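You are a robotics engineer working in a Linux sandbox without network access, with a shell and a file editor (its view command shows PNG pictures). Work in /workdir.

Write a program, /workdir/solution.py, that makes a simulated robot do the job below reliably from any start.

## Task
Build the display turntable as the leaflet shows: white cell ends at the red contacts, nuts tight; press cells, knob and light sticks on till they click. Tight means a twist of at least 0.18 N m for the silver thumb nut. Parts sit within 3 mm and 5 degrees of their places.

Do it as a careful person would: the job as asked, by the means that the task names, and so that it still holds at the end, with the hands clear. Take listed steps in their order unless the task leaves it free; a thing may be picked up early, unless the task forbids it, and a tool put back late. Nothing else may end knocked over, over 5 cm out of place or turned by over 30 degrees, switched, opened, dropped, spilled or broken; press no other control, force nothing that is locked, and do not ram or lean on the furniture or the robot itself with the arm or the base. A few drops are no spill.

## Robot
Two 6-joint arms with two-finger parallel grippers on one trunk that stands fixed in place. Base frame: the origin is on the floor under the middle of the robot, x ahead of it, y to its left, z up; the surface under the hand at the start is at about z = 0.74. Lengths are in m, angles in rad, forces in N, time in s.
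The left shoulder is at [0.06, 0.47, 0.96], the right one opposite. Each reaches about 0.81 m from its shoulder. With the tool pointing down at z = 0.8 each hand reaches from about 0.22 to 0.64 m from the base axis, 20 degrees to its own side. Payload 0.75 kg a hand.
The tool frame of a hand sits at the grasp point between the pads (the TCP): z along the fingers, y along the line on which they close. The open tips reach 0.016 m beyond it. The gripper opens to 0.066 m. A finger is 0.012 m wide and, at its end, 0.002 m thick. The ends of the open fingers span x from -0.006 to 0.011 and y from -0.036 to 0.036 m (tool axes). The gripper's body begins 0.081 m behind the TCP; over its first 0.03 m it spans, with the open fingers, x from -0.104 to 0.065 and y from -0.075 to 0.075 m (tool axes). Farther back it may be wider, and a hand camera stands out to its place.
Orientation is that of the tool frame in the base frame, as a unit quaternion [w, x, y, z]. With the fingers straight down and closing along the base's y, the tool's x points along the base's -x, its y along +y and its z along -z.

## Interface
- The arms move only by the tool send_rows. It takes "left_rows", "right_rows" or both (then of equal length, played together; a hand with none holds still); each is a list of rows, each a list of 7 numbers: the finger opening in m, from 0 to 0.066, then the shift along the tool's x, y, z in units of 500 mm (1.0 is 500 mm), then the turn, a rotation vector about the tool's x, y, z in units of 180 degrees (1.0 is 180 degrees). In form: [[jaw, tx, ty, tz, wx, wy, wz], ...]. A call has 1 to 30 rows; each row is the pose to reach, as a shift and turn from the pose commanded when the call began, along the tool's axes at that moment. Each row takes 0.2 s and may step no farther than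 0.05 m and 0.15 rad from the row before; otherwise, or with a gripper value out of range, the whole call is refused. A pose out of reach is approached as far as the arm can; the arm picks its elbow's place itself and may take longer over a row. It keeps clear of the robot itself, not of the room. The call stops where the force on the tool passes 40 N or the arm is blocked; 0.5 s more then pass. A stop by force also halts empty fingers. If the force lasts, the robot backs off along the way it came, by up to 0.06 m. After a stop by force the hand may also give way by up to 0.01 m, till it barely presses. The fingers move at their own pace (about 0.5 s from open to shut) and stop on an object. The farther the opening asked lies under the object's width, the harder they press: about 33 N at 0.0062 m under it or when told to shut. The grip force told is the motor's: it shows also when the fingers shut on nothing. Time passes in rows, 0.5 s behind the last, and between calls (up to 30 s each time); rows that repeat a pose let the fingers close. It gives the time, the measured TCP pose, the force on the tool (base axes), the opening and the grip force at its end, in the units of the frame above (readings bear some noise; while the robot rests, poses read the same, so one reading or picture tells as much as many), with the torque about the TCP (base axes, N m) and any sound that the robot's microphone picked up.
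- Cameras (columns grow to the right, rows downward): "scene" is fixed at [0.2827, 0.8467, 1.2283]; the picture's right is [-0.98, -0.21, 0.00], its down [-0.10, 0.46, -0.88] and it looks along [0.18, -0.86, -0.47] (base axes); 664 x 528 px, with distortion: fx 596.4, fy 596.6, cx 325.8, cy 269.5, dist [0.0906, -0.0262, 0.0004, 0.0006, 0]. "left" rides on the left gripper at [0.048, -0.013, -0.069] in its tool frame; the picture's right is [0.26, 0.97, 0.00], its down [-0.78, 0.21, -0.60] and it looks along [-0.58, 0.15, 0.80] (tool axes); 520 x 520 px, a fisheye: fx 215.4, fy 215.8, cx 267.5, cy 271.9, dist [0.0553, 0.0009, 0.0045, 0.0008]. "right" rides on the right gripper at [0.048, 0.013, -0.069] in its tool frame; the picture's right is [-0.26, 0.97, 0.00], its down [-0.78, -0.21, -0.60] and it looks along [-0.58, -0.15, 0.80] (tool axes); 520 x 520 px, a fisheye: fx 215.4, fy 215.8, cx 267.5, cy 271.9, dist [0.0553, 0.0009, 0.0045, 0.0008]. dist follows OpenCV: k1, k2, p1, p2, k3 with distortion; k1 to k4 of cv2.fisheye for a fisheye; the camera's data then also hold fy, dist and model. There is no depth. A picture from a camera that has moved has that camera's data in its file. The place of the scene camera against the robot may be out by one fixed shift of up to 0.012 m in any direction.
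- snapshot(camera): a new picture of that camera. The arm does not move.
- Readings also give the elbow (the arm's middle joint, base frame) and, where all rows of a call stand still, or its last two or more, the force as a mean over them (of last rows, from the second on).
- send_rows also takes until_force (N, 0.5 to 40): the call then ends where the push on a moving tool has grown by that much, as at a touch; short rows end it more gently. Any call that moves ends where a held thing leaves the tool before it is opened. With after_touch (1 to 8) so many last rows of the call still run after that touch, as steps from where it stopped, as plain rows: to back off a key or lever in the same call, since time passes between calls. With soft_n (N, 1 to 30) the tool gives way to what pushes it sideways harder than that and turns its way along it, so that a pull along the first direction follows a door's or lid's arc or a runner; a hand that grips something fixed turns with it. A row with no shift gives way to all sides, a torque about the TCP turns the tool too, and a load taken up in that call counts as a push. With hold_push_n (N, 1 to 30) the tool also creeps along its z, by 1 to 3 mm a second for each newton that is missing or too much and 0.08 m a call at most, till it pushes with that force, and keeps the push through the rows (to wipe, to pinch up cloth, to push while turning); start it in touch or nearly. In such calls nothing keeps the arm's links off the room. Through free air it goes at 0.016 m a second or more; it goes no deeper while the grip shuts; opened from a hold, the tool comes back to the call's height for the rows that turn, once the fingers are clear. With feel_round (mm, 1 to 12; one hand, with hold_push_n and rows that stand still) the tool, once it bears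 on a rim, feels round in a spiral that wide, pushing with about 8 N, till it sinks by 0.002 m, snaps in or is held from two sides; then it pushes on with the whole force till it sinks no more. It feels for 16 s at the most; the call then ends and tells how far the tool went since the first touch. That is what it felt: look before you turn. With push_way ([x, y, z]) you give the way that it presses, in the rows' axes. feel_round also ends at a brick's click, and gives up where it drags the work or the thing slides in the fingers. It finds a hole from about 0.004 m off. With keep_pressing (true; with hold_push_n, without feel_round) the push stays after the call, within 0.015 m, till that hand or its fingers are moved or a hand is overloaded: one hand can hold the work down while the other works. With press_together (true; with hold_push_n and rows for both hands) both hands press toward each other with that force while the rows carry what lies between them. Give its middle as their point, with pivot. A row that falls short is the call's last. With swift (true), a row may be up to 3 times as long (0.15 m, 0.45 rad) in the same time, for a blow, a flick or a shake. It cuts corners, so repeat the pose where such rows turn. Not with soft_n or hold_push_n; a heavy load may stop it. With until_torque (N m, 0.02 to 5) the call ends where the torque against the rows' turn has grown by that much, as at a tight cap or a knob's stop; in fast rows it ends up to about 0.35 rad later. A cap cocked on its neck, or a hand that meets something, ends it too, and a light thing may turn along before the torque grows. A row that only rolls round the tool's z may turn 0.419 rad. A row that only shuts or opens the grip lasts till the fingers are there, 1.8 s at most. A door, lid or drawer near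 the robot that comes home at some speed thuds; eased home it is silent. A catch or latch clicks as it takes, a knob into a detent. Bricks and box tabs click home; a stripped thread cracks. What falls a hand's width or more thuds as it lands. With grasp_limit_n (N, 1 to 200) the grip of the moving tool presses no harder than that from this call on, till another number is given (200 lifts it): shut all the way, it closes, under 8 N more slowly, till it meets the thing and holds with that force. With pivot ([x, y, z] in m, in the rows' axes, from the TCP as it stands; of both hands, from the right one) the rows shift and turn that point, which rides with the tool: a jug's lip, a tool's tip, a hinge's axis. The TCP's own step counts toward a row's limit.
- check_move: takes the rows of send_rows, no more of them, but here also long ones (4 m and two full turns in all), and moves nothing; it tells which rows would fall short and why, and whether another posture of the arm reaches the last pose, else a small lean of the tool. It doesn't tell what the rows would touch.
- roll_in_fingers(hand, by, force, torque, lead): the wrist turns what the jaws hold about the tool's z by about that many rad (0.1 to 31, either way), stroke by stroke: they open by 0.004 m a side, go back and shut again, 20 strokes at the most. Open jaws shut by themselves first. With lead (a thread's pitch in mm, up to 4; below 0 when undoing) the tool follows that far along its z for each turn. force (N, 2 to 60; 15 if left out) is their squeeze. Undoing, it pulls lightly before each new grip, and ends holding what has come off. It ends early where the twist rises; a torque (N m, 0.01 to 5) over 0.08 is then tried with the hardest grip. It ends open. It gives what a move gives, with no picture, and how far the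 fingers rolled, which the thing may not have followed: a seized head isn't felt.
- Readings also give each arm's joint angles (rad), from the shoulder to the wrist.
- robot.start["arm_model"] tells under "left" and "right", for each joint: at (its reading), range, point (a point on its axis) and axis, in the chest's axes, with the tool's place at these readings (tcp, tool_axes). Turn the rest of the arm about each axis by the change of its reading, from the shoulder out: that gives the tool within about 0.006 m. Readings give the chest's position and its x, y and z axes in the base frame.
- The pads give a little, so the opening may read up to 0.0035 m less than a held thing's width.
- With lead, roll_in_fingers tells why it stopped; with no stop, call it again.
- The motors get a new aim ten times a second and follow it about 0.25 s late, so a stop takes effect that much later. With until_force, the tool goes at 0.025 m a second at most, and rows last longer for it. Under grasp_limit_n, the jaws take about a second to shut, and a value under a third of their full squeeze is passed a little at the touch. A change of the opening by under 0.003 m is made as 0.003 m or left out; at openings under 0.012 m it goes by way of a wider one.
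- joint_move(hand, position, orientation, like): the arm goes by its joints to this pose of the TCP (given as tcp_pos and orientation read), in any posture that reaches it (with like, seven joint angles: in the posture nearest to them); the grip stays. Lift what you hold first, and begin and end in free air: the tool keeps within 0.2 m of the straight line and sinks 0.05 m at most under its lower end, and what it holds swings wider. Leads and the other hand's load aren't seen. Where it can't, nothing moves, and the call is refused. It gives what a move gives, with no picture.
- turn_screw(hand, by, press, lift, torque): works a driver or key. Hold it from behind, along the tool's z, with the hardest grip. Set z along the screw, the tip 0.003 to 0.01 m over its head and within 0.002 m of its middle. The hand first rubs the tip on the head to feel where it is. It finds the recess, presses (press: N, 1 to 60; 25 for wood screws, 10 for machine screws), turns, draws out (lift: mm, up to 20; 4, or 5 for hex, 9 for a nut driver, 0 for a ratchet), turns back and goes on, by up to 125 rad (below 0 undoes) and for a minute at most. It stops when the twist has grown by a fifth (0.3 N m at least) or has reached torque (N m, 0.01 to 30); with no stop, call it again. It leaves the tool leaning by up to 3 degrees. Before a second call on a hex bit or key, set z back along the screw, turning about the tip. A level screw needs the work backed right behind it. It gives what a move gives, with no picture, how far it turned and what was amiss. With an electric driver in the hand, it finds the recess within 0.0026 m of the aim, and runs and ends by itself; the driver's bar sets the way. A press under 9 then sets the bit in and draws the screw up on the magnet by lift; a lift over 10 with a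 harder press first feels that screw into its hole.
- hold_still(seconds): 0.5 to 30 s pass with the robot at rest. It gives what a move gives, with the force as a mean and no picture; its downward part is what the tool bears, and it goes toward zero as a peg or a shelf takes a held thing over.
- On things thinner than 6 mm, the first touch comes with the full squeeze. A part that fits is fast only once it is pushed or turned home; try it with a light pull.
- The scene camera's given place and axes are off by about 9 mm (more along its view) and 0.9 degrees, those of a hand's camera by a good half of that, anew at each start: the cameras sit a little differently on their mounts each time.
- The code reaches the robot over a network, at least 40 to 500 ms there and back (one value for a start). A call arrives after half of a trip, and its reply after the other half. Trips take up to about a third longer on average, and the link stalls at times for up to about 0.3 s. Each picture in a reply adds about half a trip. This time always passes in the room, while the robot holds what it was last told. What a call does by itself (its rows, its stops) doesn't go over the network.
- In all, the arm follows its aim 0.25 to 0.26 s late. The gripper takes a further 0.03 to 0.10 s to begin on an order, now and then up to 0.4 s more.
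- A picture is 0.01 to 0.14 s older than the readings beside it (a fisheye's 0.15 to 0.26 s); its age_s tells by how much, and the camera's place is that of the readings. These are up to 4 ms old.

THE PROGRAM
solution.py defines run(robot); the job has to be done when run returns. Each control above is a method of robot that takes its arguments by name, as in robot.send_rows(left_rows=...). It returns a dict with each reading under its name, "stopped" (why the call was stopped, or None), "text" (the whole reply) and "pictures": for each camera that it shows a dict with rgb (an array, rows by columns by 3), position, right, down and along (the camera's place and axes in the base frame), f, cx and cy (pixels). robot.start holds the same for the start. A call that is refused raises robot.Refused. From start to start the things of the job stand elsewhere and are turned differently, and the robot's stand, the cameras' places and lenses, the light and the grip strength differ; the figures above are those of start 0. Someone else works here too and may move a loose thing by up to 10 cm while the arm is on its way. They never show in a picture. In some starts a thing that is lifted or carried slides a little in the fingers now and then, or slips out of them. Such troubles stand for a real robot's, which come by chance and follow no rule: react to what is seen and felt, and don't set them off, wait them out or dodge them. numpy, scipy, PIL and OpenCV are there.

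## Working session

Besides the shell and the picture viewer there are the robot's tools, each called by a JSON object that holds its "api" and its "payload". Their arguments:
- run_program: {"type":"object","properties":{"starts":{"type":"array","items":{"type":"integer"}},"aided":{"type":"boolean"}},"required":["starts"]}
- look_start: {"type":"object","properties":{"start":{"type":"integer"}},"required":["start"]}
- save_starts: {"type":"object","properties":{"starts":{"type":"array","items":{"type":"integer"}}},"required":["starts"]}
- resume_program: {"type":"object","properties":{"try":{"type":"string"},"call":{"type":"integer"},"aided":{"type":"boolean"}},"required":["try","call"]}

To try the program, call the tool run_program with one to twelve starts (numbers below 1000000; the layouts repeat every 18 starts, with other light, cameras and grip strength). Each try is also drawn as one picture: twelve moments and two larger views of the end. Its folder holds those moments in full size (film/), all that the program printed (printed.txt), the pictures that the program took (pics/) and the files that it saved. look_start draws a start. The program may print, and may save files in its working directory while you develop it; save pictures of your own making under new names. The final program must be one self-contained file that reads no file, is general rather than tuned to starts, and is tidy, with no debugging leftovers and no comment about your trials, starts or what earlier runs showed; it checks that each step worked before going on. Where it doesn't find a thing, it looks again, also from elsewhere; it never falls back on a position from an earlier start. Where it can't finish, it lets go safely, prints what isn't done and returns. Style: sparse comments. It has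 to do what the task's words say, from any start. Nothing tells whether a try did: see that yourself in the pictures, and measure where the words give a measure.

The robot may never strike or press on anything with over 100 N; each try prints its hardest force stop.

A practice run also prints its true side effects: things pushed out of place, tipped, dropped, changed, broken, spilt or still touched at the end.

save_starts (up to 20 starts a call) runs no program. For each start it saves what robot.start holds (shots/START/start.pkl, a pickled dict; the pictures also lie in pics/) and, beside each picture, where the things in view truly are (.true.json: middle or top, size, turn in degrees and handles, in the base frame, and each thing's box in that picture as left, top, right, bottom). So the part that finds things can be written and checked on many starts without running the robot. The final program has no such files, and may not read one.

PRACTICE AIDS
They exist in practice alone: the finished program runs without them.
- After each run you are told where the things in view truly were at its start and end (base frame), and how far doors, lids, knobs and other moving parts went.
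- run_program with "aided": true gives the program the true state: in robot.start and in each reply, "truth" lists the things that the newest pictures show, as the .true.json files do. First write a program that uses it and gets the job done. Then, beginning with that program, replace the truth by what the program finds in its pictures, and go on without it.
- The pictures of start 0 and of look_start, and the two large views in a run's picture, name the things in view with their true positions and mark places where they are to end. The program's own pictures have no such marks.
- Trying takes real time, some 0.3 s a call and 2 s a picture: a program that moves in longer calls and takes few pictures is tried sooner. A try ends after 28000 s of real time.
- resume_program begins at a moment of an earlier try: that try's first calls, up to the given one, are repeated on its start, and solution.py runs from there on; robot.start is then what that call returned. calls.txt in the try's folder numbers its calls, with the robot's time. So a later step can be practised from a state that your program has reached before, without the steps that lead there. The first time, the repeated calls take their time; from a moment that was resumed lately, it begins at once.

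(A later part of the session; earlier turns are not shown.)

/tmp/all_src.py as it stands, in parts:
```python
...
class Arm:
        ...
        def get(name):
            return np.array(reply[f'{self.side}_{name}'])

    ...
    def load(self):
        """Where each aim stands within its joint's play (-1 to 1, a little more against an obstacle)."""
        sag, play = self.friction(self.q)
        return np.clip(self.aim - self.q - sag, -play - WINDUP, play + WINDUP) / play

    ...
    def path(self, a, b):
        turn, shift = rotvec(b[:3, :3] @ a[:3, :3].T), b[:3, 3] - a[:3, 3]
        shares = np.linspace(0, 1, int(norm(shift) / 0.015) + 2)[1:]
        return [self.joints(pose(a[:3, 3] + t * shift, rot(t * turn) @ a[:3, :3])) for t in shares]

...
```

```bash
cd /workdir && cat src/h_parts.py src/i_rig.py src/j_job.py
```

```text
# ---------------------------------------------------------------- parts and grips

PINCH = np.array([2, 0, 10]) * MM
FINGER_RINGS = [(16, -3, 9, 2.5), (11, -5, 10, 5), (6, -7, 11, 7), (0, -9, 12, 9), (-7, -12, 13, 12), (-14, -14, 15, 15),
                (-22, -17, 17, 19), (-32, -21, 19, 28), (-44, -25, 22, 39), (-58, -28, 23, 39)]
PALM = [(x, y, -81) for x in np.linspace(-104, 65, 14) for y in np.linspace(-75, 75, 11)]
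PALM += [(x, y, -62) for x in (40, 52, 64) for y in (-26, -13, 0, 13, 26)]
LYING = pose(R=rot_y(np.pi / 2))


def gripper_points(jaw):
    fingers = [(x, side * (jaw / MM / 2 + y), z) for z, x0, x1, thick in FINGER_RINGS
               for x in np.linspace(x0, x1, 3 if z > -10 else 5) for y in (thick / 3, thick) for side in SIDES]
    return np.array(fingers + PALM) * MM


def grip(x, y, floor, heading=0, tilt=0):
    """Tool pose that pinches at (x, y) with the fingertips at the height floor (mm, degrees)."""
    R = rot_z(heading * DEG) @ rot_y(-tilt * DEG) @ TOOL_DOWN
    drop = 7 * np.cos(tilt * DEG) + max(6 * np.sin(tilt * DEG), -4 * np.sin(tilt * DEG))
    return pose(np.array([x, y, floor + drop]) * MM - R @ PINCH, R)


def turns(*degrees):
    return [pose(R=rot_z(a * DEG)) for a in degrees]


def lifted(T, height):
    return pose(T[:3, 3] + height * UP, T[:3, :3])


class Part:
    """A kind of part. Its grips are tool poses in its frame, its twins the turns that leave it as it is.

    It meets its seat entry mm above it, and can be seated about leeway mm beyond an upright hand's reach."""

    def __init__(self, name, side, body, width, grips, twins, entry, leeway, click=False):
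        self.name, self.side, self.body, self.width = name, side, body, width * MM
        self.grips, self.twins, self.entry, self.leeway, self.click = grips, twins, entry * MM, leeway * MM, click


ROUND, TILTS = turns(*range(0, 360, 15)), (0, 4, 8, 12, 16, 20, 24, 28, 32, 36)
BOTH_WAYS = [(heading, tilt) for heading in (0, 180) for tilt in (0, 6, 12, 18, 24, -6, -12)]


def upright(floor, tilts=TILTS):
    return [grip(0, 0, floor, 0, tilt) for tilt in tilts]


def lying(floor, heading, ways=BOTH_WAYS):
    return [inv(LYING) @ grip(0, 0, floor, heading + way, tilt) for way, tilt in ways]


ROLLS = turns(0, -8, 8, -16, 16)
PARTS = {
    'motor': Part('motor', 'right', MOTOR, 28, [grip(-2, 0, 3.5, *way) for way in BOTH_WAYS], turns(0), 7.5, 40),
    'cell': Part('cell', 'right', CELL, 49, lying(4.5, 90), ROLLS, 17.6, 40, True),
    'orange': Part('orange gear', 'right', ORANGE_GEAR, 16, upright(24), ROUND, 18, 100),
    'blue': Part('blue gear', 'right', BLUE_GEAR, 16, upright(9), ROUND, 18, 100),
    'green': Part('green gear', 'right', GREEN_GEAR, 16, upright(9), ROUND, 18, 100),
    'deck': Part('deck', 'left', DECK, 30, [grip(0, 0, 6.5, h, t) for h in range(0, 360, 15) for t in (0, 6, 12)], turns(0), 25, 40),
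    'nut': Part('thumb nut', 'left', NUT, 25, upright(5), ROUND, 10, 12),
    'wheel': Part('wheel', 'left', WHEEL, 16, lying(-1, 90), ROLLS, 4.5, 60),
    'knob': Part('knob', 'right', KNOB, 20, upright(3), ROUND, 9.8, 60, True),
    'platter': Part('platter', 'right', PLATTER, 43, upright(8.5), ROUND, 6.5, 100),
    'stick': Part('light stick', 'left', STICK, 16, upright(40), ROUND, 7.2, 60, True),
    'backdrop': Part('backdrop', 'left', BACKDROP, 4, [grip(x, 0, 85, *way) for x in (0, -25, 25) for way in BOTH_WAYS],
                     turns(0, 180), 9.5, 50),
}


def strain(hand, T, rise):
    """How awkward it is for the arm to stand at T and to rise from there; infinite if it cannot."""
    low, high = inverse(hand.sign, T), inverse(hand.sign, lifted(T, rise))
    if low is None or high is None or min(low[2], high[2]) < 0.4:
        return np.inf
    if np.any(low < JOINT_LOW + 0.12) or np.any(low > JOINT_HIGH - 0.12):
        return np.inf
    lean = np.arccos(min(-T[2, 2], 1))
    return (lean / 0.4) ** 2 + (low[5] / 2.8) ** 2 + (max(0.95 - min(low[2], high[2]), 0) / 0.35) ** 2


def crowding(T, points, scene):
    points = apply(T, points)
    room = min([points[:, 2].min() - TABLE_Z] + [body.distance(apply(inv(at), points)) for body, at in scene
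                                                 if norm(at[:3, 3] - T[:3, 3]) < 0.26])
    return np.inf if room < 0.5 * MM else (max(6 * MM - room, 0) / (3 * MM)) ** 2


def best_twin(hand, part, T, hold, scene, rise, jaw):
    """Cost and pose of the twin of T that the hand takes best with this hold."""
    points, best = gripper_points(jaw), (np.inf, None)
    options = [(strain(hand, T @ twin @ hold, rise), T @ twin) for twin in part.twins]
    for cost, twin in sorted(options, key=lambda option: option[0]):
        if cost < best[0]:
            cost += crowding(twin @ hold, points, scene)
            best = min(best, (cost, twin), key=lambda option: option[0])
    return best


# ---------------------------------------------------------------- the turntable

DECK_SEAT = pose([0, 0, 45 * MM])


def seat(x, y, z, yaw=0.0, lay=np.eye(4)):
    return pose(np.array([x, y, z]) * MM, rot_z(yaw)) @ lay


STEPS = [('motor', seat(*CRADLE, 5, np.pi / 2)), *[('cell', seat(*at, 22, 0, LYING)) for at in BEDS],
         *[(gear, seat(*at, 23)) for gear, at in PINS.items()], ('deck', DECK_SEAT),
         *[('nut', seat(*at, 50)) for at in POSTS],
         *[('wheel', seat(x, y, 57, np.arctan2(y, x), LYING)) for x, y in POCKETS],
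         ('knob', seat(*SHAFT, 52.8)), ('platter', seat(0, 0, 64)), *[('stick', seat(*at, 53.1)) for at in PEGS],
         ('backdrop', seat(*SLOT, 50))]


class Rig:
    """The base and what has been built on it."""

    def __init__(self, T):
        self.T, self.built = T, []

    def has(self, kind):
        return any(name == kind for name, _ in self.built)

    def scene(self, T=None):
        T = self.T if T is None else T
        return [(BASE, T)] + [(PARTS[name].body, T @ at) for name, at in self.built]

    def see(self, view, shift=3.0, turn=1.5, others=()):
        """Refits the pose from a view; returns the fit."""
        body, at = (DECK, DECK_SEAT) if self.has('deck') else (BASE, np.eye(4))
        rest = [item for item in self.scene() if item[0] is not body]
        found = locate(view, body, self.T @ at, [shift, shift, 2], [0.6, 0.6, turn], [*rest, *others])
        if found.score > 0.4:
            self.T = found.T @ inv(at)
        return found


# ---------------------------------------------------------------- the job

SWING = 58 * DEG
LAG = np.array([0.1, 0.08, 0.06, 0.01, 0.03, 0.01])
PECKS = [(-1, 0), (-1.3, 0), (-1, 0.8), (-1, -0.8), (-2.5, 0), (0, 0), (-1, 1.6), (-1, -1.6), (-1.5, 0)]
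CALIBRATION_VIEWS = [(-0.1, 0, 0.17, 0, 0), (-0.02, 0, 0.13, 0.55, 0), (-0.06, 0.04, 0.15, 0.1, 1.6),
                     (-0.06, -0.04, 0.15, 0.3, -1.6), (-0.2, 0, 0.17, 0.7, 0), (-0.08, 0, 0.12, 0, 0.3)]


def reaching(hand, p, tilt=0.0, spin=0.0):
    """Tool pose at p that leans no more than it must."""
    for lean in np.arange(tilt, 1.1, 0.02):
        T = hand.aimed(p, lean, spin)
        q = inverse(hand.sign, T)
        if q is not None and q[2] > 0.6:
            return T
    return hand.raised(T, 0)


def watching(hand, point, distance, tilt=0.25, spin=0.0):
    """Tool pose from which the camera has the point in the clear part of its picture."""
    for lean in np.arange(tilt, 1.2, 0.04):
        T = hand.aimed(point, lean, spin)
        T[:3, 3] -= T[:3, :3] @ (hand.mount[:3, 3] + distance * np.array([-0.12, 0, 1]))
        q = inverse(hand.sign, T)
        if q is not None and q[2] > 0.55:
            break
    return hand.raised(T, 0)


class Job:
    def __init__(self, robot):
        self.robot, self.hands = robot, {side: Hand(robot, side) for side in ('left', 'right')}
        self.rig, self.loose, self.groups, self.held = None, [], [], None
        self.front, self.gap = None, None

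    def scene(self):
        return self.rig.scene() + [(PARTS[name].body, T) for name, T in self.loose]

    def park(self, *hands):
        play({hand: hand.plan(self.route(hand, hand.aimed(np.array([0.3, 0.4 * hand.sign, 0.95])))) for hand in hands})

    def route(self, hand, T):
        """The way to T, just high enough to pass over everything."""
        load = np.array([[0, 0, 0.018]])
        if self.held and self.held[0] is hand:
            load = np.vstack([load, apply(inv(self.held[2]), self.held[1].body.corners())])
        load = np.vstack([load @ at[:3, :3].T for at in (hand.tool, T)])
        line, top = np.linspace(hand.tool[:2, 3], T[:2, 3], 20), TABLE_Z + 0.035
        for body, at in self.scene():
            corners = apply(at, body.corners())
            middle = corners[:, :2].mean(0)
            if norm(line - middle).min() < norm(corners[:, :2] - middle).max() + norm(load[:, :2]).max() + 0.04:
                top = max(top, corners[:, 2].max())
        return hand.route(T, top + 0.018 - load[:, 2].min())

    def travel(self, hand, T):
        return hand.follow(self.route(hand, T))

    def calibrate(self):
        group = []
        for hand in self.hands.values():
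            out = unit((self.rig.T[:3, 3] - shoulder(hand.sign)) * [1, 1, 0])
            for along, across, height, tilt, spin in CALIBRATION_VIEWS:
                p = self.rig.T[:3, 3] + along * out + across * np.cross(UP, out) + height * UP
                self.travel(hand, reaching(hand, p, tilt, spin))
                view = hand.look()
                found = locate(view, BASE, self.rig.T, 9, 2.5)
                found = locate(view, BASE, found.T, 3, 1.5)
                if found.score > 0.5:
                    group.append((view, found))
            self.park(hand)
        self.groups.append(group)
        self.rig.T, miss = calibrate(self.hands.values(), self.groups)
        note('calibrated', len(group), miss, self.rig.T[:2, 3], yaw_of(self.rig.T) / DEG)

    # ---- moving the base

    def lane(self, yaw):
        """The range of y in which the base, so turned, clears both trays."""
        half = 0.105 * abs(np.sin(yaw)) + 0.085 * abs(np.cos(yaw)) + 0.016
        middle = np.mean(self.gap)
        return min(self.gap[0] + half, middle), max(self.gap[1] - half, middle)

    def stretch(self, T, steps):
        """How hard it is to reach the seats of these steps with the base at T."""
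        cost = 0
        for kind, at in steps:
            part, p = PARTS[kind], (T @ at)[:3, 3]
            over = {hand.side: max(norm((p - shoulder(hand.sign))[:2]) - 0.565, 0) / part.leeway for hand in self.hands.values()}
            cost += min(over['left'] ** 2, over['right'] ** 2 + 0.3) if kind == 'nut' else over[part.side] ** 2
        return cost

    def stance(self, steps):
        """The best pose of the base for these steps, counting the work of turning it."""
        now = yaw_of(self.rig.T)
        poses = [on_table(self.front, y, yaw) for yaw in now + np.arange(-180, 180, 3) * DEG for y in np.linspace(*self.lane(yaw), 5)]
        return min(poses, key=lambda T: self.stretch(T, steps) + 0.25 * abs(wrap(yaw_of(T) - now)))

    def glide(self, place, turn):
        start, yaw = self.rig.T[:2, 3], yaw_of(self.rig.T)
        poses = []
        for t in np.linspace(0, 1, int(max(norm(place - start) / 0.008, abs(turn) / 0.06)) + 3):
            x, y = start + t * (place - start)
            poses.append(on_table(x, y + (np.clip(y, *self.lane(yaw + t * turn)) - y) * min(5 * t, 1), yaw + t * turn))
        return poses

    def handle(self, hand, spot, poses, least):
        """The tool's pose on the base that holds an upright spot through these poses, its pads facing the pull."""
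        way, middle = [apply(T, np.array([*spot[:2], 0]) * MM) for T in poses], len(poses) // 2
        out, pull = way[middle] - shoulder(hand.sign), unit(way[middle + 1] - way[middle - 1])
        heading = (np.arctan2(out[1], out[0]) - yaw_of(poses[middle])) / DEG
        holds = [grip(*spot[:3], heading + aside, tilt) for tilt in range(least, 46, 4) for aside in range(-45, 46, 15)]
        costs = [max(strain(hand, T @ hold, 0.025) for T in poses[::4] + poses[-1:]) - 1.5 * (pull @ (poses[middle] @ hold)[:3, 1]) ** 2
                 for hold in holds]
        if min(costs) == np.inf:
            raise Trouble('the base is out of reach')
        return holds[np.argmin(costs)]

    def haul(self, spots, place, turn):
        """Slides and turns the base, each hand holding its spot (x, y, floor, width)."""
        hands, top = list(spots), self.rig.T[2, 3] + 0.115
        holds = {hand: self.handle(hand, spot, self.glide(place, turn), 24 * (len(spots) - 1)) for hand, spot in spots.items()}
        set_jaws(dict.fromkeys(hands, OPEN), wait=False)
        play({hand: hand.plan(self.route(hand, hand.raised(self.rig.T @ holds[hand], top))) for hand in hands})
        for hand, spot in spots.items():
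            found = self.rig.see(hand.look())
            T = self.rig.T @ holds[hand]
            hand.jaw = spot[3] * MM + 0.014
            above = hand.raised(T, top - 0.03)
            hand.follow(hand.path(hand.tool, above) + hand.path(above, T), 0.02)
            hand.settle(T, 1.2 * MM, 2)
            hand.set_jaw(0)
            note('handle', hand.side, found.score, hand.miss(T) / MM, hand.width / MM, np.arccos(-T[2, 2]) / DEG)
        poses = self.glide(place, turn)
        holds = {hand: inv(poses[0]) @ hand.tool for hand in hands}
        lag = {hand: hand.aim - hand.q for hand in hands}
        guesses = [self.rig.T]
        for stretch in filter(len, np.split(np.array(poses[1:]), [2, 4, *range(7, len(poses), 3)]) + [poses[-1:]]):
            paths = {hand: [hand.joints(T @ holds[hand]) + lag[hand] for T in stretch] for hand in hands}
            held = play({hand: hand.ramp(hand.aim, path[0], 0.015) + path[1:] for hand, path in paths.items()})
            T = np.mean([hand.tool @ inv(holds[hand]) for hand in hands], 0)
            guesses.append(on_table(*T[:2, 3], yaw_of(T)))
            if not held:
                break
            lag = {hand: np.clip(hand.aim - hand.q, -LAG, LAG) for hand in hands}
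        play({hand: hand.ramp(hand.aim, hand.q + hand.friction(hand.q)[0], 0.02) for hand in hands})
        set_jaws({hand: spot[3] * MM + 0.014 for hand, spot in spots.items()})
        play({hand: hand.plan(hand.path(hand.tool, hand.raised(hand.tool, top))) for hand in hands})
        set_jaws(dict.fromkeys(hands, OPEN))
        view = hands[0].look()
        for self.rig.T in guesses[:-5:-1]:
            if self.rig.see(view, 10, 6).score > 0.5:
                note('after haul', (self.rig.T - poses[-1])[:3, 3] / MM, wrap(yaw_of(self.rig.T) - yaw_of(poses[-1])) / DEG)
                return
        raise Trouble('lost the base')

    def arrange(self, steps):
        """Brings the base to where the seats of these steps are within reach."""
        left, right = self.hands.values()
        goal = self.stance(steps)
        note('stance', goal[:2, 3], yaw_of(goal) / DEG, self.stretch(goal, steps), self.stretch(self.rig.T, steps))
        for _ in range(8):
            place, rest = goal[:2, 3], wrap(yaw_of(goal) - yaw_of(self.rig.T))
            if self.stretch(self.rig.T, steps) < self.stretch(goal, steps) + 0.6:
                break
            if abs(rest) < 3 * DEG or self.rig.T[0, 3] > self.front + 0.03:
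                hand = min(left, right, key=lambda hand: norm(self.rig.T[:3, 3] - shoulder(hand.sign)))
                self.park(left if hand is right else right)
                self.haul({hand: (0, 0, 26, 6)}, place, 0)
                continue
            angles = [(wrap(yaw_of(self.rig.T) + np.arctan2(y, x) - np.pi / 2), x, y) for x, y in POSTS]
            strokes = [(np.clip(a + rest, -SWING, SWING) - a, x, y) for a, x, y in angles if abs(a) < SWING + 0.02]
            turn, x, y = max(strokes, key=lambda stroke: stroke[0] / rest)
            self.haul({left: (x, y, 26, 14), right: (-x, -y, 26, 14)}, place, turn)
        self.park(left, right)

    # ---- parts

    def choose(self, hand, part, T, target):
        """The hold that suits both the pick at T and the seat at target, with the twins of both poses."""
        options, scene = [], self.scene()
        for hold in part.grips:
            first, source = best_twin(hand, part, T, hold, scene, 0.025, part.width + 0.012)
            if first < min([np.inf] + [option[0] for option in options]):
                second, goal = best_twin(hand, part, target, hold, scene, part.entry + 0.012, part.width + 0.007)
                options.append((first + second, hold, source, goal))
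        if not options or min(option[0] for option in options) == np.inf:
            raise Trouble(f'no way to hold the {part.name}')
        return min(options, key=lambda option: option[0])[1:]

    def refit(self, view, shift=(2, 0.4, 1.5), turn=(1, 3, 1)):
        """Measures how the held part sits in the fingers."""
        hand, part, hold = self.held
        camera = hand.camera(view.q)
        scene = [(body, inv(camera) @ at) for body, at in [(TABLE, TABLE_TOP)] + self.scene()]
        doubt = freedom(inv(hand.mount) @ pose(PINCH), np.array(shift) * MM, np.array(turn) * DEG)
        found = view.fit_body(part.body, inv(hand.mount) @ inv(hold), doubt, scene)
        fitted = inv(hand.mount @ found.T)
        log_fit(view, part.body, found, self.scene())
        note('  in hand', found.score, found.count, (inv(fitted) - inv(hold))[:3, 3] / MM, rotvec(fitted[:3, :3].T @ hold[:3, :3]) / DEG)
        if found.score > 0.4:
            self.held = hand, part, fitted
        return found

    def pick(self, hand, part, T, hold):
        hand.jaw = OPEN
        self.travel(hand, hand.raised(T @ hold, (T @ hold)[2, 3] + 0.035))
        found = locate(hand.look(), part.body, T, [5, 5, 1], [1, 1, 5], self.scene())
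        note('pick', part.name, found.score, found.count, (found.T - T)[:3, 3] / MM, rotvec(found.T[:3, :3] @ T[:3, :3].T) / DEG, 'lean', np.arccos(-(T @ hold)[2, 2]) / DEG)
        T = found.T
        hand.jaw = min(part.width + 0.012, OPEN)
        hand.follow(hand.path(hand.tool, lifted(T @ hold, 0.022)) + hand.path(lifted(T @ hold, 0.022), T @ hold))
        hand.settle(T @ hold, 1 * MM, 3)
        hand.set_jaw(0)
        note('  gripped', hand.miss(T @ hold) / MM, hand.width / MM)
        hold = inv(T) @ hand.tool
        hold[:3, 3] += hold[:3, 1] * inv(hold)[1, 3]
        self.held = hand, part, hold
        hand.line(lifted(hand.tool, 0.025))

    def sight(self, at):
        """Measures the held part and the base afresh; returns the tool pose that seats the part."""
        hand, part, hold = self.held
        view = hand.look()
        self.refit(view)
        found = self.rig.see(view, others=[(part.body, hand.tool @ inv(self.held[2]))])
        note('  base', found.score, found.count)
        return self.rig.T @ at @ self.held[2]

    def lower(self, at):
        """Sets the held part into its seat, trying again wherever it lands on the rim.

        A blocked arm slides outward as it is pushed down, so each try begins a little inward."""
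        hand, part, hold = self.held
        T = self.rig.T @ at @ hold
        self.travel(hand, lifted(T, part.entry + 0.012))
        out = unit((T[:3, 3] - shoulder(hand.sign)) * [1, 1, 0])
        axes = np.array([out, np.cross(UP, out), UP])
        for k, aside in enumerate(PECKS):
            if k % 3 == 0:
                T = self.sight(at)
            aim = pose(T[:3, 3] + np.array(aside) * MM @ axes[:2], T[:3, :3])
            hand.line(lifted(aim, part.entry + 0.005))
            hand.settle(lifted(aim, part.entry + 0.005), 0.7 * MM, 2)
            over = axes @ hand.miss(T) / MM
            hand.line(lifted(aim, part.entry - 0.012), 0.005)
            note('  peck', over, axes @ hand.miss(T) / MM, hand.force)
            if hand.miss(T)[2] < max(part.entry - 0.007, 0.55 * part.entry):
                if part.entry > 0.009:
                    hand.line(lifted(T, -0.005), 0.006)
                    note('  down', axes @ hand.miss(T) / MM, hand.force)
                return T
            hand.line(lifted(aim, part.entry + (0.012 if k % 3 == 2 else 0.005)))
        raise Trouble(f'the {part.name} does not go into its seat')

    def release(self):
        hand, part, hold = self.held
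        hand.relax()
        hand.set_jaw(part.width + 0.007)
        self.held = None
        hand.line(lifted(hand.tool, 0.025))
        hand.set_jaw(OPEN)

    def press(self, hand, top, force):
        """Presses on a point with the fingertips."""
        R = hand.tool[:3, :3]
        T = pose(top - R @ TIP, R)
        hand.jaw = 0.008
        hand.line(lifted(T, 0.008))
        hand.settle(lifted(T, 0.008), 1 * MM, 2)
        hand.line(lifted(T, -0.002), 0.006)
        note('  touch', hand.miss(T) / MM, hand.force)
        for share in (0.4, 0.7, 1):
            hand.bear(share * force)
            note('  bear', share * force, hand.miss(T) / MM, hand.force)
        hand.relax()
        hand.line(lifted(T, 0.02))
        hand.set_jaw(OPEN)

    def check(self, hand, part, at):
        view = hand.look()
        seen = self.rig.see(view, others=[(part.body, self.rig.T @ at)])
        found = locate(view, part.body, self.rig.T @ at, [2, 2, 4], [3, 3, 3], self.scene())
        D = inv(self.rig.T) @ found.T
        note('  check', seen.score, found.score, found.count, (D - at)[:3, 3] / MM, rotvec(D[:3, :3] @ at[:3, :3].T) / DEG)
```

```bash
cd /workdir && cat dev/hooks.py dev/env.py dev/lv.py dev/ds.py dev/t5.py dev/t6.py dev/x5.py dev/x4.py
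```

```text
# ================================================================ DEV ONLY
import pickle, time, io, os, traceback
np.set_printoptions(precision=2, suppress=True, linewidth=220)


def _fmt(a):
    if isinstance(a, (float, np.floating)):
        return f'{a:.3g}' if abs(a) < 100 else f'{a:.0f}'
    if isinstance(a, np.ndarray):
        return '[' + ' '.join(_fmt(float(x)) if abs(x) < 0.95 and a.size < 3 else f'{x:.1f}' for x in a.ravel()) + ']'
    if isinstance(a, (list, tuple)):
        return '(' + ' '.join(map(_fmt, a)) + ')'
    return str(a)


class Proxy:
    def __init__(self, robot, calls=0):
        self.robot, self.start, self.Refused, self.calls, self.t = robot, robot.start, robot.Refused, calls, 0
        self.truth = robot.start.get('truth', [])
        self.last = robot.start

    def __getattr__(self, name):
        def call(**k):
            o = getattr(self.robot, name)(**k)
            self.calls += 1
            self.t = o.get('t', self.t)
            self.last = o
            if o.get('truth'):
                self.truth = o['truth']
            txt = o.get('text', '')
            extra = [l for l in txt.split('\n') if l and not any(l.startswith(x) for x in ('t:', 'left', 'right', 'chest'))]
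            if name != 'snapshot' and (o.get('stopped') or any(w in txt for w in ('sound', 'short', 'click', 'thud'))):
                print(f'   #{self.calls} {name}:', ' | '.join(extra)[:260])
            return o
        return call


PROXY = [None]
LOG = []


def note(*a):
    print(f'{PROXY[0].calls}@{PROXY[0].t:.0f}', *map(_fmt, a))


_locate = locate


def locate(view, body, T, shift, turn, others=()):
    f = _locate(view, body, T, shift, turn, others)
    name = next((k for k, v in globals().items() if v is body), '?')
    LOG.append(dict(call=view.call, name=name, prior=T, T=f.T, seen=f.seen, score=f.score, count=f.count, shift=shift, turn=turn,
                    others=[(next((k for k, v in globals().items() if v is b), '?'), at) for b, at in others]))
    return f


def log_fit(view, body, f, others):
    name = next((k for k, v in globals().items() if v is body), '?')
    LOG.append(dict(call=view.call, name=name, T=view.hand.camera(view.q) @ f.T, seen=f.T, score=f.score, count=f.count,
                    others=[(next((k for k, v in globals().items() if v is b), '?'), at) for b, at in others]))


_look = Hand.look
VIEWS = {}


def _dev_look(self):
    v = _look(self)
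    v.call = PROXY[0].calls
    pic = PROXY[0].last['pictures'][self.side]
    VIEWS[v.call] = dict(side=self.side, pic={k: (cv2.imencode('.png', x)[1] if k == 'rgb' else x) for k, x in pic.items()}, q=v.q,
                         cam=self.camera(v.q), mount=self.mount, w=self.width, truth=PROXY[0].truth)
    return v


Hand.look = _dev_look


def _flat(o, memo):
    if isinstance(o, Proxy): return ('@', 'robot')
    if isinstance(o, Part): return ('@', 'part', next(k for k, v in PARTS.items() if v is o))
    if isinstance(o, Body): return ('@', 'body', next(k for k, v in globals().items() if v is o))
    if isinstance(o, (Hand, Rig, Job, Fit, View)):
        if id(o) in memo: return ('@', 'ref', id(o))
        memo.add(id(o))
        d = dict(hand=o.hand, q=o.q) if isinstance(o, View) else o.__dict__
        return ('@', 'obj', id(o), type(o).__name__, {k: _flat(v, memo) for k, v in d.items()})
    if isinstance(o, (list, tuple)): return type(o)(_flat(x, memo) for x in o)
    if isinstance(o, dict): return {k: _flat(v, memo) for k, v in o.items()}
    return o


def _unflat(o, memo):
    if isinstance(o, tuple) and len(o) > 1 and isinstance(o[0], str) and o[0] == '@':
        if o[1] == 'robot': return PROXY[0]
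        if o[1] == 'part': return PARTS[o[2]]
        if o[1] == 'body': return globals()[o[2]]
        if o[1] == 'ref': return memo[o[2]]
        x = memo[o[2]] = object.__new__(globals()[o[3]])
        for k, v in o[4].items(): x.__dict__[k] = _unflat(v, memo)
        return x
    if isinstance(o, (list, tuple)): return type(o)(_unflat(x, memo) for x in o)
    if isinstance(o, dict): return {k: _unflat(v, memo) for k, v in o.items()}
    return o


def checkpoint(job, label=''):
    pickle.dump(_flat(job, set()), open(f'state_{PROXY[0].calls}.pkl', 'wb'))
    print(f'== checkpoint {PROXY[0].calls} t={PROXY[0].t:.0f} {label}')


def restore(robot, folder, call):
    PROXY[0] = Proxy(robot, call)
    job = _unflat(pickle.load(open(f'/workdir/runs/{folder}/state_{call}.pkl', 'rb')), {})
    return job


def truths(name, truth=None):
    return [t for t in (truth or PROXY[0].truth) if t['name'] == name]


def run(robot):
    PROXY[0] = Proxy(robot)
    try:
        main(robot)
    except Exception:
        print(traceback.format_exc()[-900:])
    pickle.dump((LOG, VIEWS), open('log.pkl', 'wb')); pickle.dump(MOVES, open('moves.pkl', 'wb'))


NAMES = dict(motor='gear motor', cell='round cell', orange='orange gear', blue='blue gear', green='green gear', deck='plywood deck',
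             nut='silver thumb nut', wheel='red wheel', platter='round platter', backdrop='green backdrop')


def truth_parts(job, tr):
    """Loose parts from the start's truth, in the calibrated frame."""
    b = truths('turntable base', tr)[0]
    off = job.rig.T[:2, 3] - b['centre'][:2]
    def P(t, z=None, dyaw=0): return pose([*(np.array(t['centre'][:2]) + off), t['foot_top_z'][0] if z is None else z], rot_z((t['yaw'] + dyaw) * DEG))
    out = []
    for kind in ('motor', 'orange', 'blue', 'green', 'deck', 'platter', 'backdrop'):
        t = truths(NAMES[kind], tr)
        if t: out.append((kind, P(t[0])))
    D = dict(out)['deck']; K = dict(out)['backdrop']
    out += [('cell', P(t, 0.757) @ LYING) for t in truths('round cell', tr)]
    out += [('nut', pose([*apply(D, [x, -0.12, 0])[:2], 0.744])) for x in (0.09, 0.03, -0.03, -0.09)]
    out += [('wheel', pose([*apply(D, [x, -0.165, 0])[:2], 0.751], D[:3, :3] @ rot_z(np.pi / 2)) @ LYING) for x in (0.09, 0.03, -0.03, -0.09)]
    out += [('stick', pose(apply(K, [x, 0, 0]))) for x in (0.1, -0.1)]
    G = dict(out)['green']
    out.append(('knob', pose(apply(G, [0.172, -0.075, 0]))))
    job.loose = out
    job.gap = (G[1, 3] + 0.051, D[1, 3] - 0.131)
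    job.front = max(0.262 + round((D[0, 3] - off[0] - 0.505) / 0.05 - 0.1) * 0.05 + 0.095, 0.365) + off[0]


def begin():
    job = Job(PROXY[0]); tr = PROXY[0].start['truth']
    b = truths('turntable base', tr)[0]; job.rig = Rig(on_table(*b['centre'][:2], b['yaw'] * DEG))
    for h in job.hands.values(): h.jump(h.joints(h.aimed(np.array([0.3, 0.4 * h.sign, 0.98]))))
    job.calibrate()
    truth_parts(job, tr)
    return job


def take(job, i):
    kind, at = STEPS[i]; part = PARTS[kind]; hand = job.hands[part.side]
    k = next(k for k, (n, _) in enumerate(job.loose) if n == kind)
    T = job.loose.pop(k)[1]
    hold, T, goal = job.choose(hand, part, T, job.rig.T @ at)
    at = inv(job.rig.T) @ goal
    job.pick(hand, part, T, hold)
    return hand, part, at


MOVES = []
_play = play


def play(plans, **k):
    before = {a: (a.q.copy(), a.aim.copy()) for a in plans}
    ok = _play(plans, **k)
    for a in plans:
        MOVES.append(dict(call=PROXY[0].calls, t=PROXY[0].t, side=a.side, q0=before[a][0], aim0=before[a][1], aims=np.array(plans[a]), q=a.q.copy(), ok=ok,
                          force=a.force, torque=a.torque, w=a.width, offset=a.offset))
    return ok


def said(n=400):
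    txt = PROXY[0].last.get('text', '')
    print('   >', ' | '.join(l for l in txt.split('\n') if l and not any(l.startswith(x) for x in ('t:', 'left', 'right', 'chest')))[:n])


def tell(name, side):
    o = PROXY[0].snapshot(camera=side)
    print('   truth', [(t['centre'], t['tilt'], t['yaw']) for t in o['truth'] if t['name'] == name])


def trials(job, at, n, spread=2.5, seed=0):
    hand, part, hold = job.held; rng = np.random.default_rng(seed)
    for k in range(n):
        T = job.rig.T @ at @ job.held[2]; d = np.r_[rng.uniform(-spread, spread, 2), 0] * MM
        out = unit((T[:3, 3] - shoulder(hand.sign)) * [1, 1, 0]); A = np.array([out, np.cross(UP, out), UP])
        S = pose(T[:3, 3] + d @ A, T[:3, :3])
        hand.line(lifted(S, part.entry + 0.004)); hand.settle(lifted(S, part.entry + 0.004), 0.7 * MM, 1)
        hand.line(lifted(S, max(part.entry - 0.007, -0.003)), 0.005)
        note('trial', d[:2] / MM, '->', A @ hand.miss(T) / MM)
        hand.line(lifted(S, part.entry + 0.010))


def finish(job, i, hand, part, at):
    job.check(hand, part, at); job.rig.built.append((STEPS[i][0], at)); checkpoint(job, f'done {i}')
import sys,glob,pickle
sys.path.insert(0,'/workdir/dev')
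open('/tmp/all_src.py','w').write(''.join(open(_f).read() for _f in sorted(glob.glob('/workdir/src/[a-y]_*.py')))); exec(compile(open('/tmp/all_src.py').read(),'/tmp/all_src.py','exec'))
def note(*a): pass
def log_fit(*a): pass
from mont import mont,crop
from mont import norm as bright
np.set_printoptions(precision=2,suppress=True,linewidth=200)
def quat_R(q): return Rotation.from_quat([q[1],q[2],q[3],q[0]]).as_matrix()
def overlay(view,items,c=(267,265),h=130,s=2):
    im=crop(bright(view.rgb),c,h,s)
    for e,T in items:
        if not len(e): continue
        uv=view.lens.project(apply(T,e.points)); gap,cl=view.offsets(e,uv,1.5)
        for p,g,k in zip(uv,gap,cl):
            q=(p-np.array(c)+h)*s+(s-1)/2
            cv2.circle(im,(int(q[0]*16),int(q[1]*16)),int(16*(0.6 if s<3 else 1.0)),(0,255,0) if (k>0.3 and abs(g)<0.9) else (255,0,0),-1,cv2.LINE_AA,4)
    return im
"""lv.py run call [call...] : overlays of the fits logged for these snapshot calls -> dev/m1.png"""
from env import *
import sys
def load(run):
    return pickle.load(open(glob.glob(f'/workdir/runs/{run}*/log.pkl')[0],'rb'))
def getview(v):
    pic=dict(v['pic']); pic['rgb']=cv2.imdecode(pic['rgb'],1)
    return View(pic,finger_blockers(v['mount'],v['w']))
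def show(run,calls,h=170,s=1.6,cols=3,out='/workdir/dev/m1.png',c=(267,272),bare=False):
    LOG,V=load(run); ims=[];labs=[]
    for k in calls:
        k=max(x for x in V if x<=k); v=V[k]; view=getview(v); items=[]; lab=f'{k}'
        last={}
        for l in LOG:
            if l['call']==k: last[(l['name'],tuple((l['T'][:2,3]*40).round()))]=l
        for l in last.values():
            back=inv(v['cam'])
            oth=[(TABLE,back@TABLE_TOP)]+[(globals()[n],back@at) for n,at in l['others'] if n!='?']
            if l['name']!='?': items.append((view.edges(globals()[l['name']],l['seen'],oth),l['seen'])); lab+=f" {l['name'][:5]} {l['score']:.2f}"
        ims.append(overlay(view,[] if bare else items,c,h,s)); labs.append(lab)
    mont(ims,out,min(cols,len(ims)),labs)
if __name__=='__main__':
    a=[x for x in sys.argv[2:] if '=' not in x]; kw={x.split('=')[0]:eval(x.split('=')[1]) for x in sys.argv[2:] if '=' in x}
    show(sys.argv[1],[int(x) for x in a],**kw)
"""dataset helper: calibrated views of a 027 run (q taken from the preceding move)"""
from lv import *
import os
class H: 
    def camera(s,q): return forward(s.sign,q+s.offset)[0]@s.mount
def dataset(run,verbose=False):
    LOG,V=load(run); d=glob.glob(f'/workdir/runs/{run}*')[0]
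    st=pickle.load(open(sorted(glob.glob(d+'/state_*.pkl'))[0],'rb')); hands={}
    M={m['call']:m for m in pickle.load(open(d+'/moves.pkl','rb'))}
    for k,h in st[4]['hands'].items():
        hands[k]=H(); hands[k].__dict__.update(h[4])
    views={}
    for k,v in V.items():
        w=getview(v); w.hand=hands[v['side']]; w.q=M[k-1]['q'] if run<'028' else v['q']; w.call=k; w.truth=v['truth']; views[k]=w
    g=[]
    for k,l in {l['call']:l for l in LOG if l['name']=='BASE' and l['call']<36}.items():
        f=Fit(l['T'],l['score'],l['count'],None); f.seen=l['seen']; g.append((views[k],f))
    T,miss=calibrate(hands.values(),[g])
    if verbose:
        print(run,miss,{k:(h.offset*1e3).round() for k,h in hands.items()})
        for v,f in g:
            W=v.hand.camera(v.q)@f.seen; print('  ',((W-T)[:3,3]/MM).round(1),(rotvec(W[:3,:3]@T[:3,:3].T)/DEG).round(2)) if verbose>1 else 0
    tr=pickle.load(open(d+'/truth0.pkl','rb')) if os.path.exists(d+'/truth0.pkl') else None
    return views,hands,T,tr
RUNS=[f'027_start{s}' for s in (0,5,8,31,16)]
from ds import *
import time
F=pose([0,0,0.744])
K=dict(deck=(DECK,headings(lifted(F,.011),360,10),'l',1),backdrop=(BACKDROP,headings(F,180,15),'l',1),ltray=(LEFT_TRAY,headings(TABLE_TOP,180,6),'l',1),nut=(NUT,[F],'l',4),wheel=(WHEEL,headings(lifted(F,.007)@LYING,180,30),'l',4),stick=(STICK,[F],'l',2),
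 platter=(PLATTER,[lifted(F,.01)],'r',1),orange=(ORANGE_GEAR,[F],'r',1),rtray=(RIGHT_TRAY,headings(TABLE_TOP,180,6),'r',1),motor=(MOTOR,headings(F,360,20),'r',1),blue=(BLUE_GEAR,[F],'r',1),green=(GREEN_GEAR,[F],'r',1),cell=(CELL,headings(lifted(F,.013)@LYING,360,20),'r',2),
 knob=(KNOB,[F],'r',1))
D={r:dataset(r) for r in RUNS}; known={r:[(BASE,d[2])] for r,d in D.items()}
for name in K:
    body,rests,side,n=K[name]; t=time.time(); out=[]
    for r,(v,h,T,tr) in D.items():
        g=[SLATE if side=='l' else GREY,WOOD] if name in('stick',) else [WOOD] if name in('ltray','rtray','base') else [SLATE if side=='l' else GREY]
        c=np.array([0.48,dict(l=.3,r=-.28)[side]]); f=[]
        for k in dict(l=(36,40),r=(42,46))[side][:1 if 'tray' in name else 2]:
            f+=spot(v[k],body,rests,g,c,0.16 if 'tray' in name else 0.26,known[r])
        f=distinct(f,0.025)
        if 'tray' in name:
            x=locate(v[dict(l=36,r=42)[side]],body,f[0][1],[8,8,.3],[.1,.1,3],known[r]); out.append(f'[{x.score:.2f} {x.T[0,3]*1e3:.0f},{x.T[1,3]*1e3:.0f},{yaw_of(x.T)/DEG:.0f}]')
        else: known[r]+=[(body,T) for s,T in f[:n]]
        out.append(' '.join(f'{s:.2f}' for s,T in f[:n])+(f' /{f[n][0]:.2f}' if len(f)>n else '')+' |')
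        if name in('stick','knob'): out.append(str([(T[:2,3]*1e3).round().tolist() for s,T in f[:n]]))
    print(f'{name:8s}{(time.time()-t)/5:4.1f}s',*out)
for r,(v,h,T,tr) in D.items(): print(r,[table_edge(v[k],y,known[r][:1]) for k,y in ((4,0.03),(7,0.03),(36,0.3),(42,-.3))])
exec(open('t5.py').read().split("D={r")[0])
D={r:dataset(r) for r in RUNS}; known={r:[(BASE,d[2])] for r,d in D.items()}; trays={}
for r,(v,h,T,tr) in D.items():
    t={x['name']:x for x in tr}; off=np.r_[T[:2,3]-t['turntable base']['centre'][:2],0]
    d=t['plywood deck']; P=pose([*d['centre'][:2],.74]+off,rot_z((d['yaw']+90)*DEG))@pose([-0.028,0,0])
    d=t['green gear']; Q=pose([*d['centre'][:2],.74]+off,rot_z((d['yaw']+90)*DEG))@pose([-0.036,-0.085,0])
    trays[r]=[(LEFT_TRAY,locate(v[36],LEFT_TRAY,P,[3,3,.3],[.1,.1,1]).T),(RIGHT_TRAY,locate(v[42],RIGHT_TRAY,Q,[3,3,.3],[.1,.1,1]).T)]
for name in K:
    if 'tray' in name: continue
    body,rests,side,n=K[name]; t=time.time(); out=[]
    for r,(v,h,T,tr) in D.items():
        g=[SLATE if side=='l' else GREY,WOOD] if name in('stick',) else [SLATE if side=='l' else GREY]
        c=trays[r][side=='r'][1][:2,3]; f=[]; info={}
        for k in dict(l=(36,40),r=(42,46))[side]:
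            for s,P in spot(v[k],body,rests,g,c,0.24,known[r])[:n+(6 if name=='stick' else 2)]:
                big=name in('deck','platter')
                x=locate(v[k],body,P,[2.5,2.5,3 if big else .3],[3 if big else .2]*2+[6 if len(rests)>1 else .1],trays[r]+known[r])
                e=evidence(v[k],body,x.T,trays[r]+known[r]); f.append((e,x.T)); info[e]=(s,x.score)
        f=distinct(f,0.025)
        known[r]+=[(body,T) for s,T in f[:n]]
        out.append(' '.join(f'{s:.2f}({info[s][1]:.1f})' for s,T in f[:n])+(f' /{f[n][0]:.2f}({info[f[n][0]][1]:.1f})' if len(f)>n else '')+' |')
        if name in('stick','knob'): out.append(str([(T[:2,3]*1e3).round().astype(int).tolist() for s,T in f[:n]]))
    print(f'{name:8s}{(time.time()-t)/5:4.1f}s',*out)

def main(robot):
    job = Job(PROXY[0]); h = job.hands['right']
    print(h.stated_mount[:3, 3] / MM, rotvec(h.stated_mount[:3, :3]) / DEG)
    h.jump(h.joints(h.aimed(np.array([0.3, 0.4 * h.sign, 0.98]))))
    for p, spin in (((0.42, -0.1, 0.9), 0), ((0.42, -0.2, 0.92), 1.5), ((0.36, -0.1, 0.88), -1.5)):
        h.follow(h.route(h.aimed(np.array(p), 0, spin), 0.9)); T0 = h.tool; t0 = PROXY[0].t
        for k in range(4):
            o = PROXY[0].snapshot(camera='right'); pic = o['pictures']['right']
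            if 'right_tcp_pos' in o: h.read(o)
            M = inv(h.tool) @ stated_pose(pic)
            print(round(o.get('t', 0) - t0, 2), 'moved', (h.tool - T0)[:3, 3] / MM, 'mount', M[:3, 3] / MM, rotvec(M[:3, :3]) / DEG, 'cam', (np.array(pic['position']) - T0[:3, 3]) / MM)
            time.sleep(0.2 * k * k + 0.1)
    print(list(o), o['text'][:300])

def main(robot):
    job = restore(robot, '017_start1', 28)
    for i in range(3):
        if i < 2: job.arrange(STEPS[:1] if i == 0 else STEPS[1:3]); checkpoint(job, 'arranged')
        hand, part, at = take(job, i)
        job.approach(at, part.entry + 0.003); checkpoint(job, 'over')
        T = job.rig.T @ at @ job.held[2]
        for h in (part.entry - 0.003, 0.004, -0.001):
            hand.line(lifted(T, h), 0.005); note('  down', h / MM, hand.miss(T) / MM, hand.force)
        if part.click:
            for f in (6, 12, 18, 24, 30):
                hand.heard = ''; hand.bear(f); note('  bear', f, hand.miss(T) / MM, hand.force)
                if 'click' in hand.heard: break
        job.release(); job.check(hand, part, at); job.rig.built.append((STEPS[i][0], at)); checkpoint(job, 'done')
```

View /workdir/start0/pics/000_scene.png

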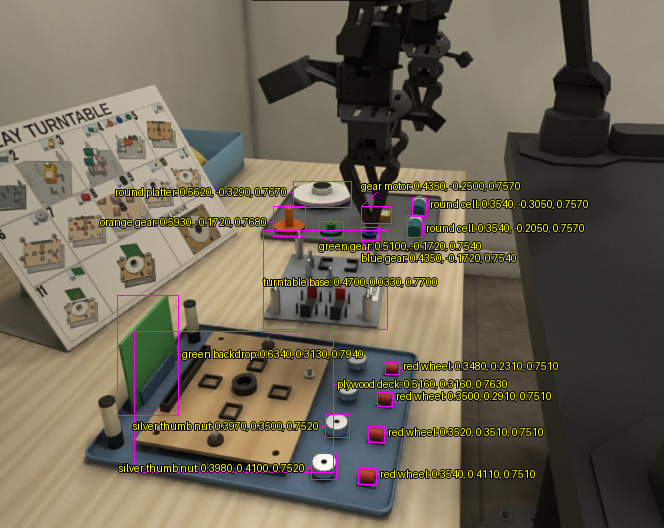

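```bash
cd /workdir && ls runs | tail -20; ls dev/*.png; python3 - <<'E'
import json
d=json.load(open('shots/0/pics/000_scene.true.json')) if __import__('os').path.exists('shots/0/pics/000_scene.true.json') else None
import glob
print(glob.glob('shots/0/*'), glob.glob('shots/0/pics/*'))
if d:
    for t in (d if isinstance(d,list) else d.get('things',d)): print(t)
E
```

```text
013_start2
014_start1
015_start1
016_start1
017_start1
018_start1
019_start1
020_start1
021_start1
022_start1
023_start1
024_start1
025_start1
026_start1
027_start0
027_start16
027_start31
027_start5
027_start8
028_start5
dev/leaf1.png
dev/leaf2.png
dev/m1.png
dev/m2.png
dev/scenes0.png
dev/scenes1.png
dev/scenes2.png
['shots/0/start.pkl', 'shots/0/pics'] ['shots/0/pics/000_scene.png', 'shots/0/pics/000_left.json', 'shots/0/pics/000_left.png', 'shots/0/pics/000_scene.json', 'shots/0/pics/000_scene.true.json', 'shots/0/pics/000_right.true.json', 'shots/0/pics/000_right.png', 'shots/0/pics/000_left.true.json', 'shots/0/pics/000_right.json']
{'name': 'turntable base', 'centre': [0.47, 0.033, 0.77], 'size': [0.21, 0.17, 0.06], 'yaw': -87.0, 'tilt': 0, 'foot_top_z': [0.74, 0.799], 'box': [263, 230, 387, 329]}
{'name': 'gear motor', 'centre': [0.435, -0.25, 0.757], 'size': [0.058, 0.028, 0.026], 'yaw': 0.0, 'tilt': 0, 'foot_top_z': [0.744, 0.77], 'box': [361, 206, 391, 223]}
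{'name': 'green gear', 'centre': [0.51, -0.172, 0.754], 'size': [0.041, 0.041, 0.02], 'yaw': -90.0, 'tilt': 0, 'foot_top_z': [0.744, 0.764], 'box': [319, 221, 343, 237]}
{'name': 'blue gear', 'centre': [0.435, -0.172, 0.754], 'size': [0.029, 0.029, 0.02], 'yaw': -90.0, 'tilt': 0, 'foot_top_z': [0.744, 0.764], 'box': [361, 227, 378, 240]}
{'name': 'orange gear', 'centre': [0.593, -0.172, 0.768], 'size': [0.059, 0.059, 0.048], 'yaw': -90.0, 'tilt': 0, 'foot_top_z': [0.744, 0.791], 'box': [273, 206, 305, 236]}
{'name': 'plywood deck', 'centre': [0.516, 0.316, 0.763], 'size': [0.21, 0.17, 0.017], 'yaw': -92.0, 'tilt': 0, 'foot_top_z': [0.755, 0.772], 'box': [134, 331, 333, 472]}
{'name': 'red wheel', 'centre': [0.354, 0.411, 0.751], 'size': [0.014, 0.014, 0.016], 'yaw': -92.0, 'tilt': 90, 'foot_top_z': [0.744, 0.758], 'box': [358, 468, 376, 484]}
{'name': 'red wheel', 'centre': [0.352, 0.351, 0.751], 'size': [0.014, 0.014, 0.016], 'yaw': -92.0, 'tilt': 90, 'foot_top_z': [0.744, 0.758], 'box': [368, 426, 384, 442]}
{'name': 'red wheel', 'centre': [0.35, 0.291, 0.751], 'size': [0.014, 0.014, 0.016], 'yaw': -92.0, 'tilt': 90, 'foot_top_z': [0.744, 0.758], 'box': [377, 392, 392, 406]}
{'name': 'red wheel', 'centre': [0.348, 0.231, 0.751], 'size': [0.014, 0.014, 0.016], 'yaw': -92.0, 'tilt': 90, 'foot_top_z': [0.744, 0.758], 'box': [385, 362, 399, 374]}
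{'name': 'round platter', 'centre': [0.562, -0.329, 0.767], 'size': [0.126, 0.126, 0.024], 'yaw': 91.0, 'tilt': 0, 'foot_top_z': [0.755, 0.779], 'box': [293, 181, 351, 207]}
{'name': 'green backdrop', 'centre': [0.634, 0.313, 0.794], 'size': [0.11, 0.004, 0.1], 'yaw': -92.0, 'tilt': 0, 'foot_top_z': [0.744, 0.844], 'box': [117, 295, 178, 415]}
{'name': 'round cell', 'centre': [0.354, -0.205, 0.757], 'size': [0.05, 0.026, 0.026], 'yaw': -90.0, 'tilt': 5, 'foot_top_z': [0.743, 0.771], 'box': [407, 215, 422, 237]}
{'name': 'round cell', 'centre': [0.354, -0.305, 0.757], 'size': [0.05, 0.026, 0.026], 'yaw': -90.0, 'tilt': 5, 'foot_top_z': [0.743, 0.771], 'box': [412, 197, 426, 216]}
{'name': 'silver thumb nut', 'centre': [0.398, 0.41, 0.752], 'size': [0.026, 0.026, 0.016], 'yaw': -92.0, 'tilt': 0, 'foot_top_z': [0.744, 0.76], 'box': [311, 453, 336, 479]}
{'name': 'silver thumb nut', 'centre': [0.397, 0.35, 0.752], 'size': [0.026, 0.026, 0.016], 'yaw': -92.0, 'tilt': 0, 'foot_top_z': [0.744, 0.76], 'box': [325, 414, 349, 437]}
```

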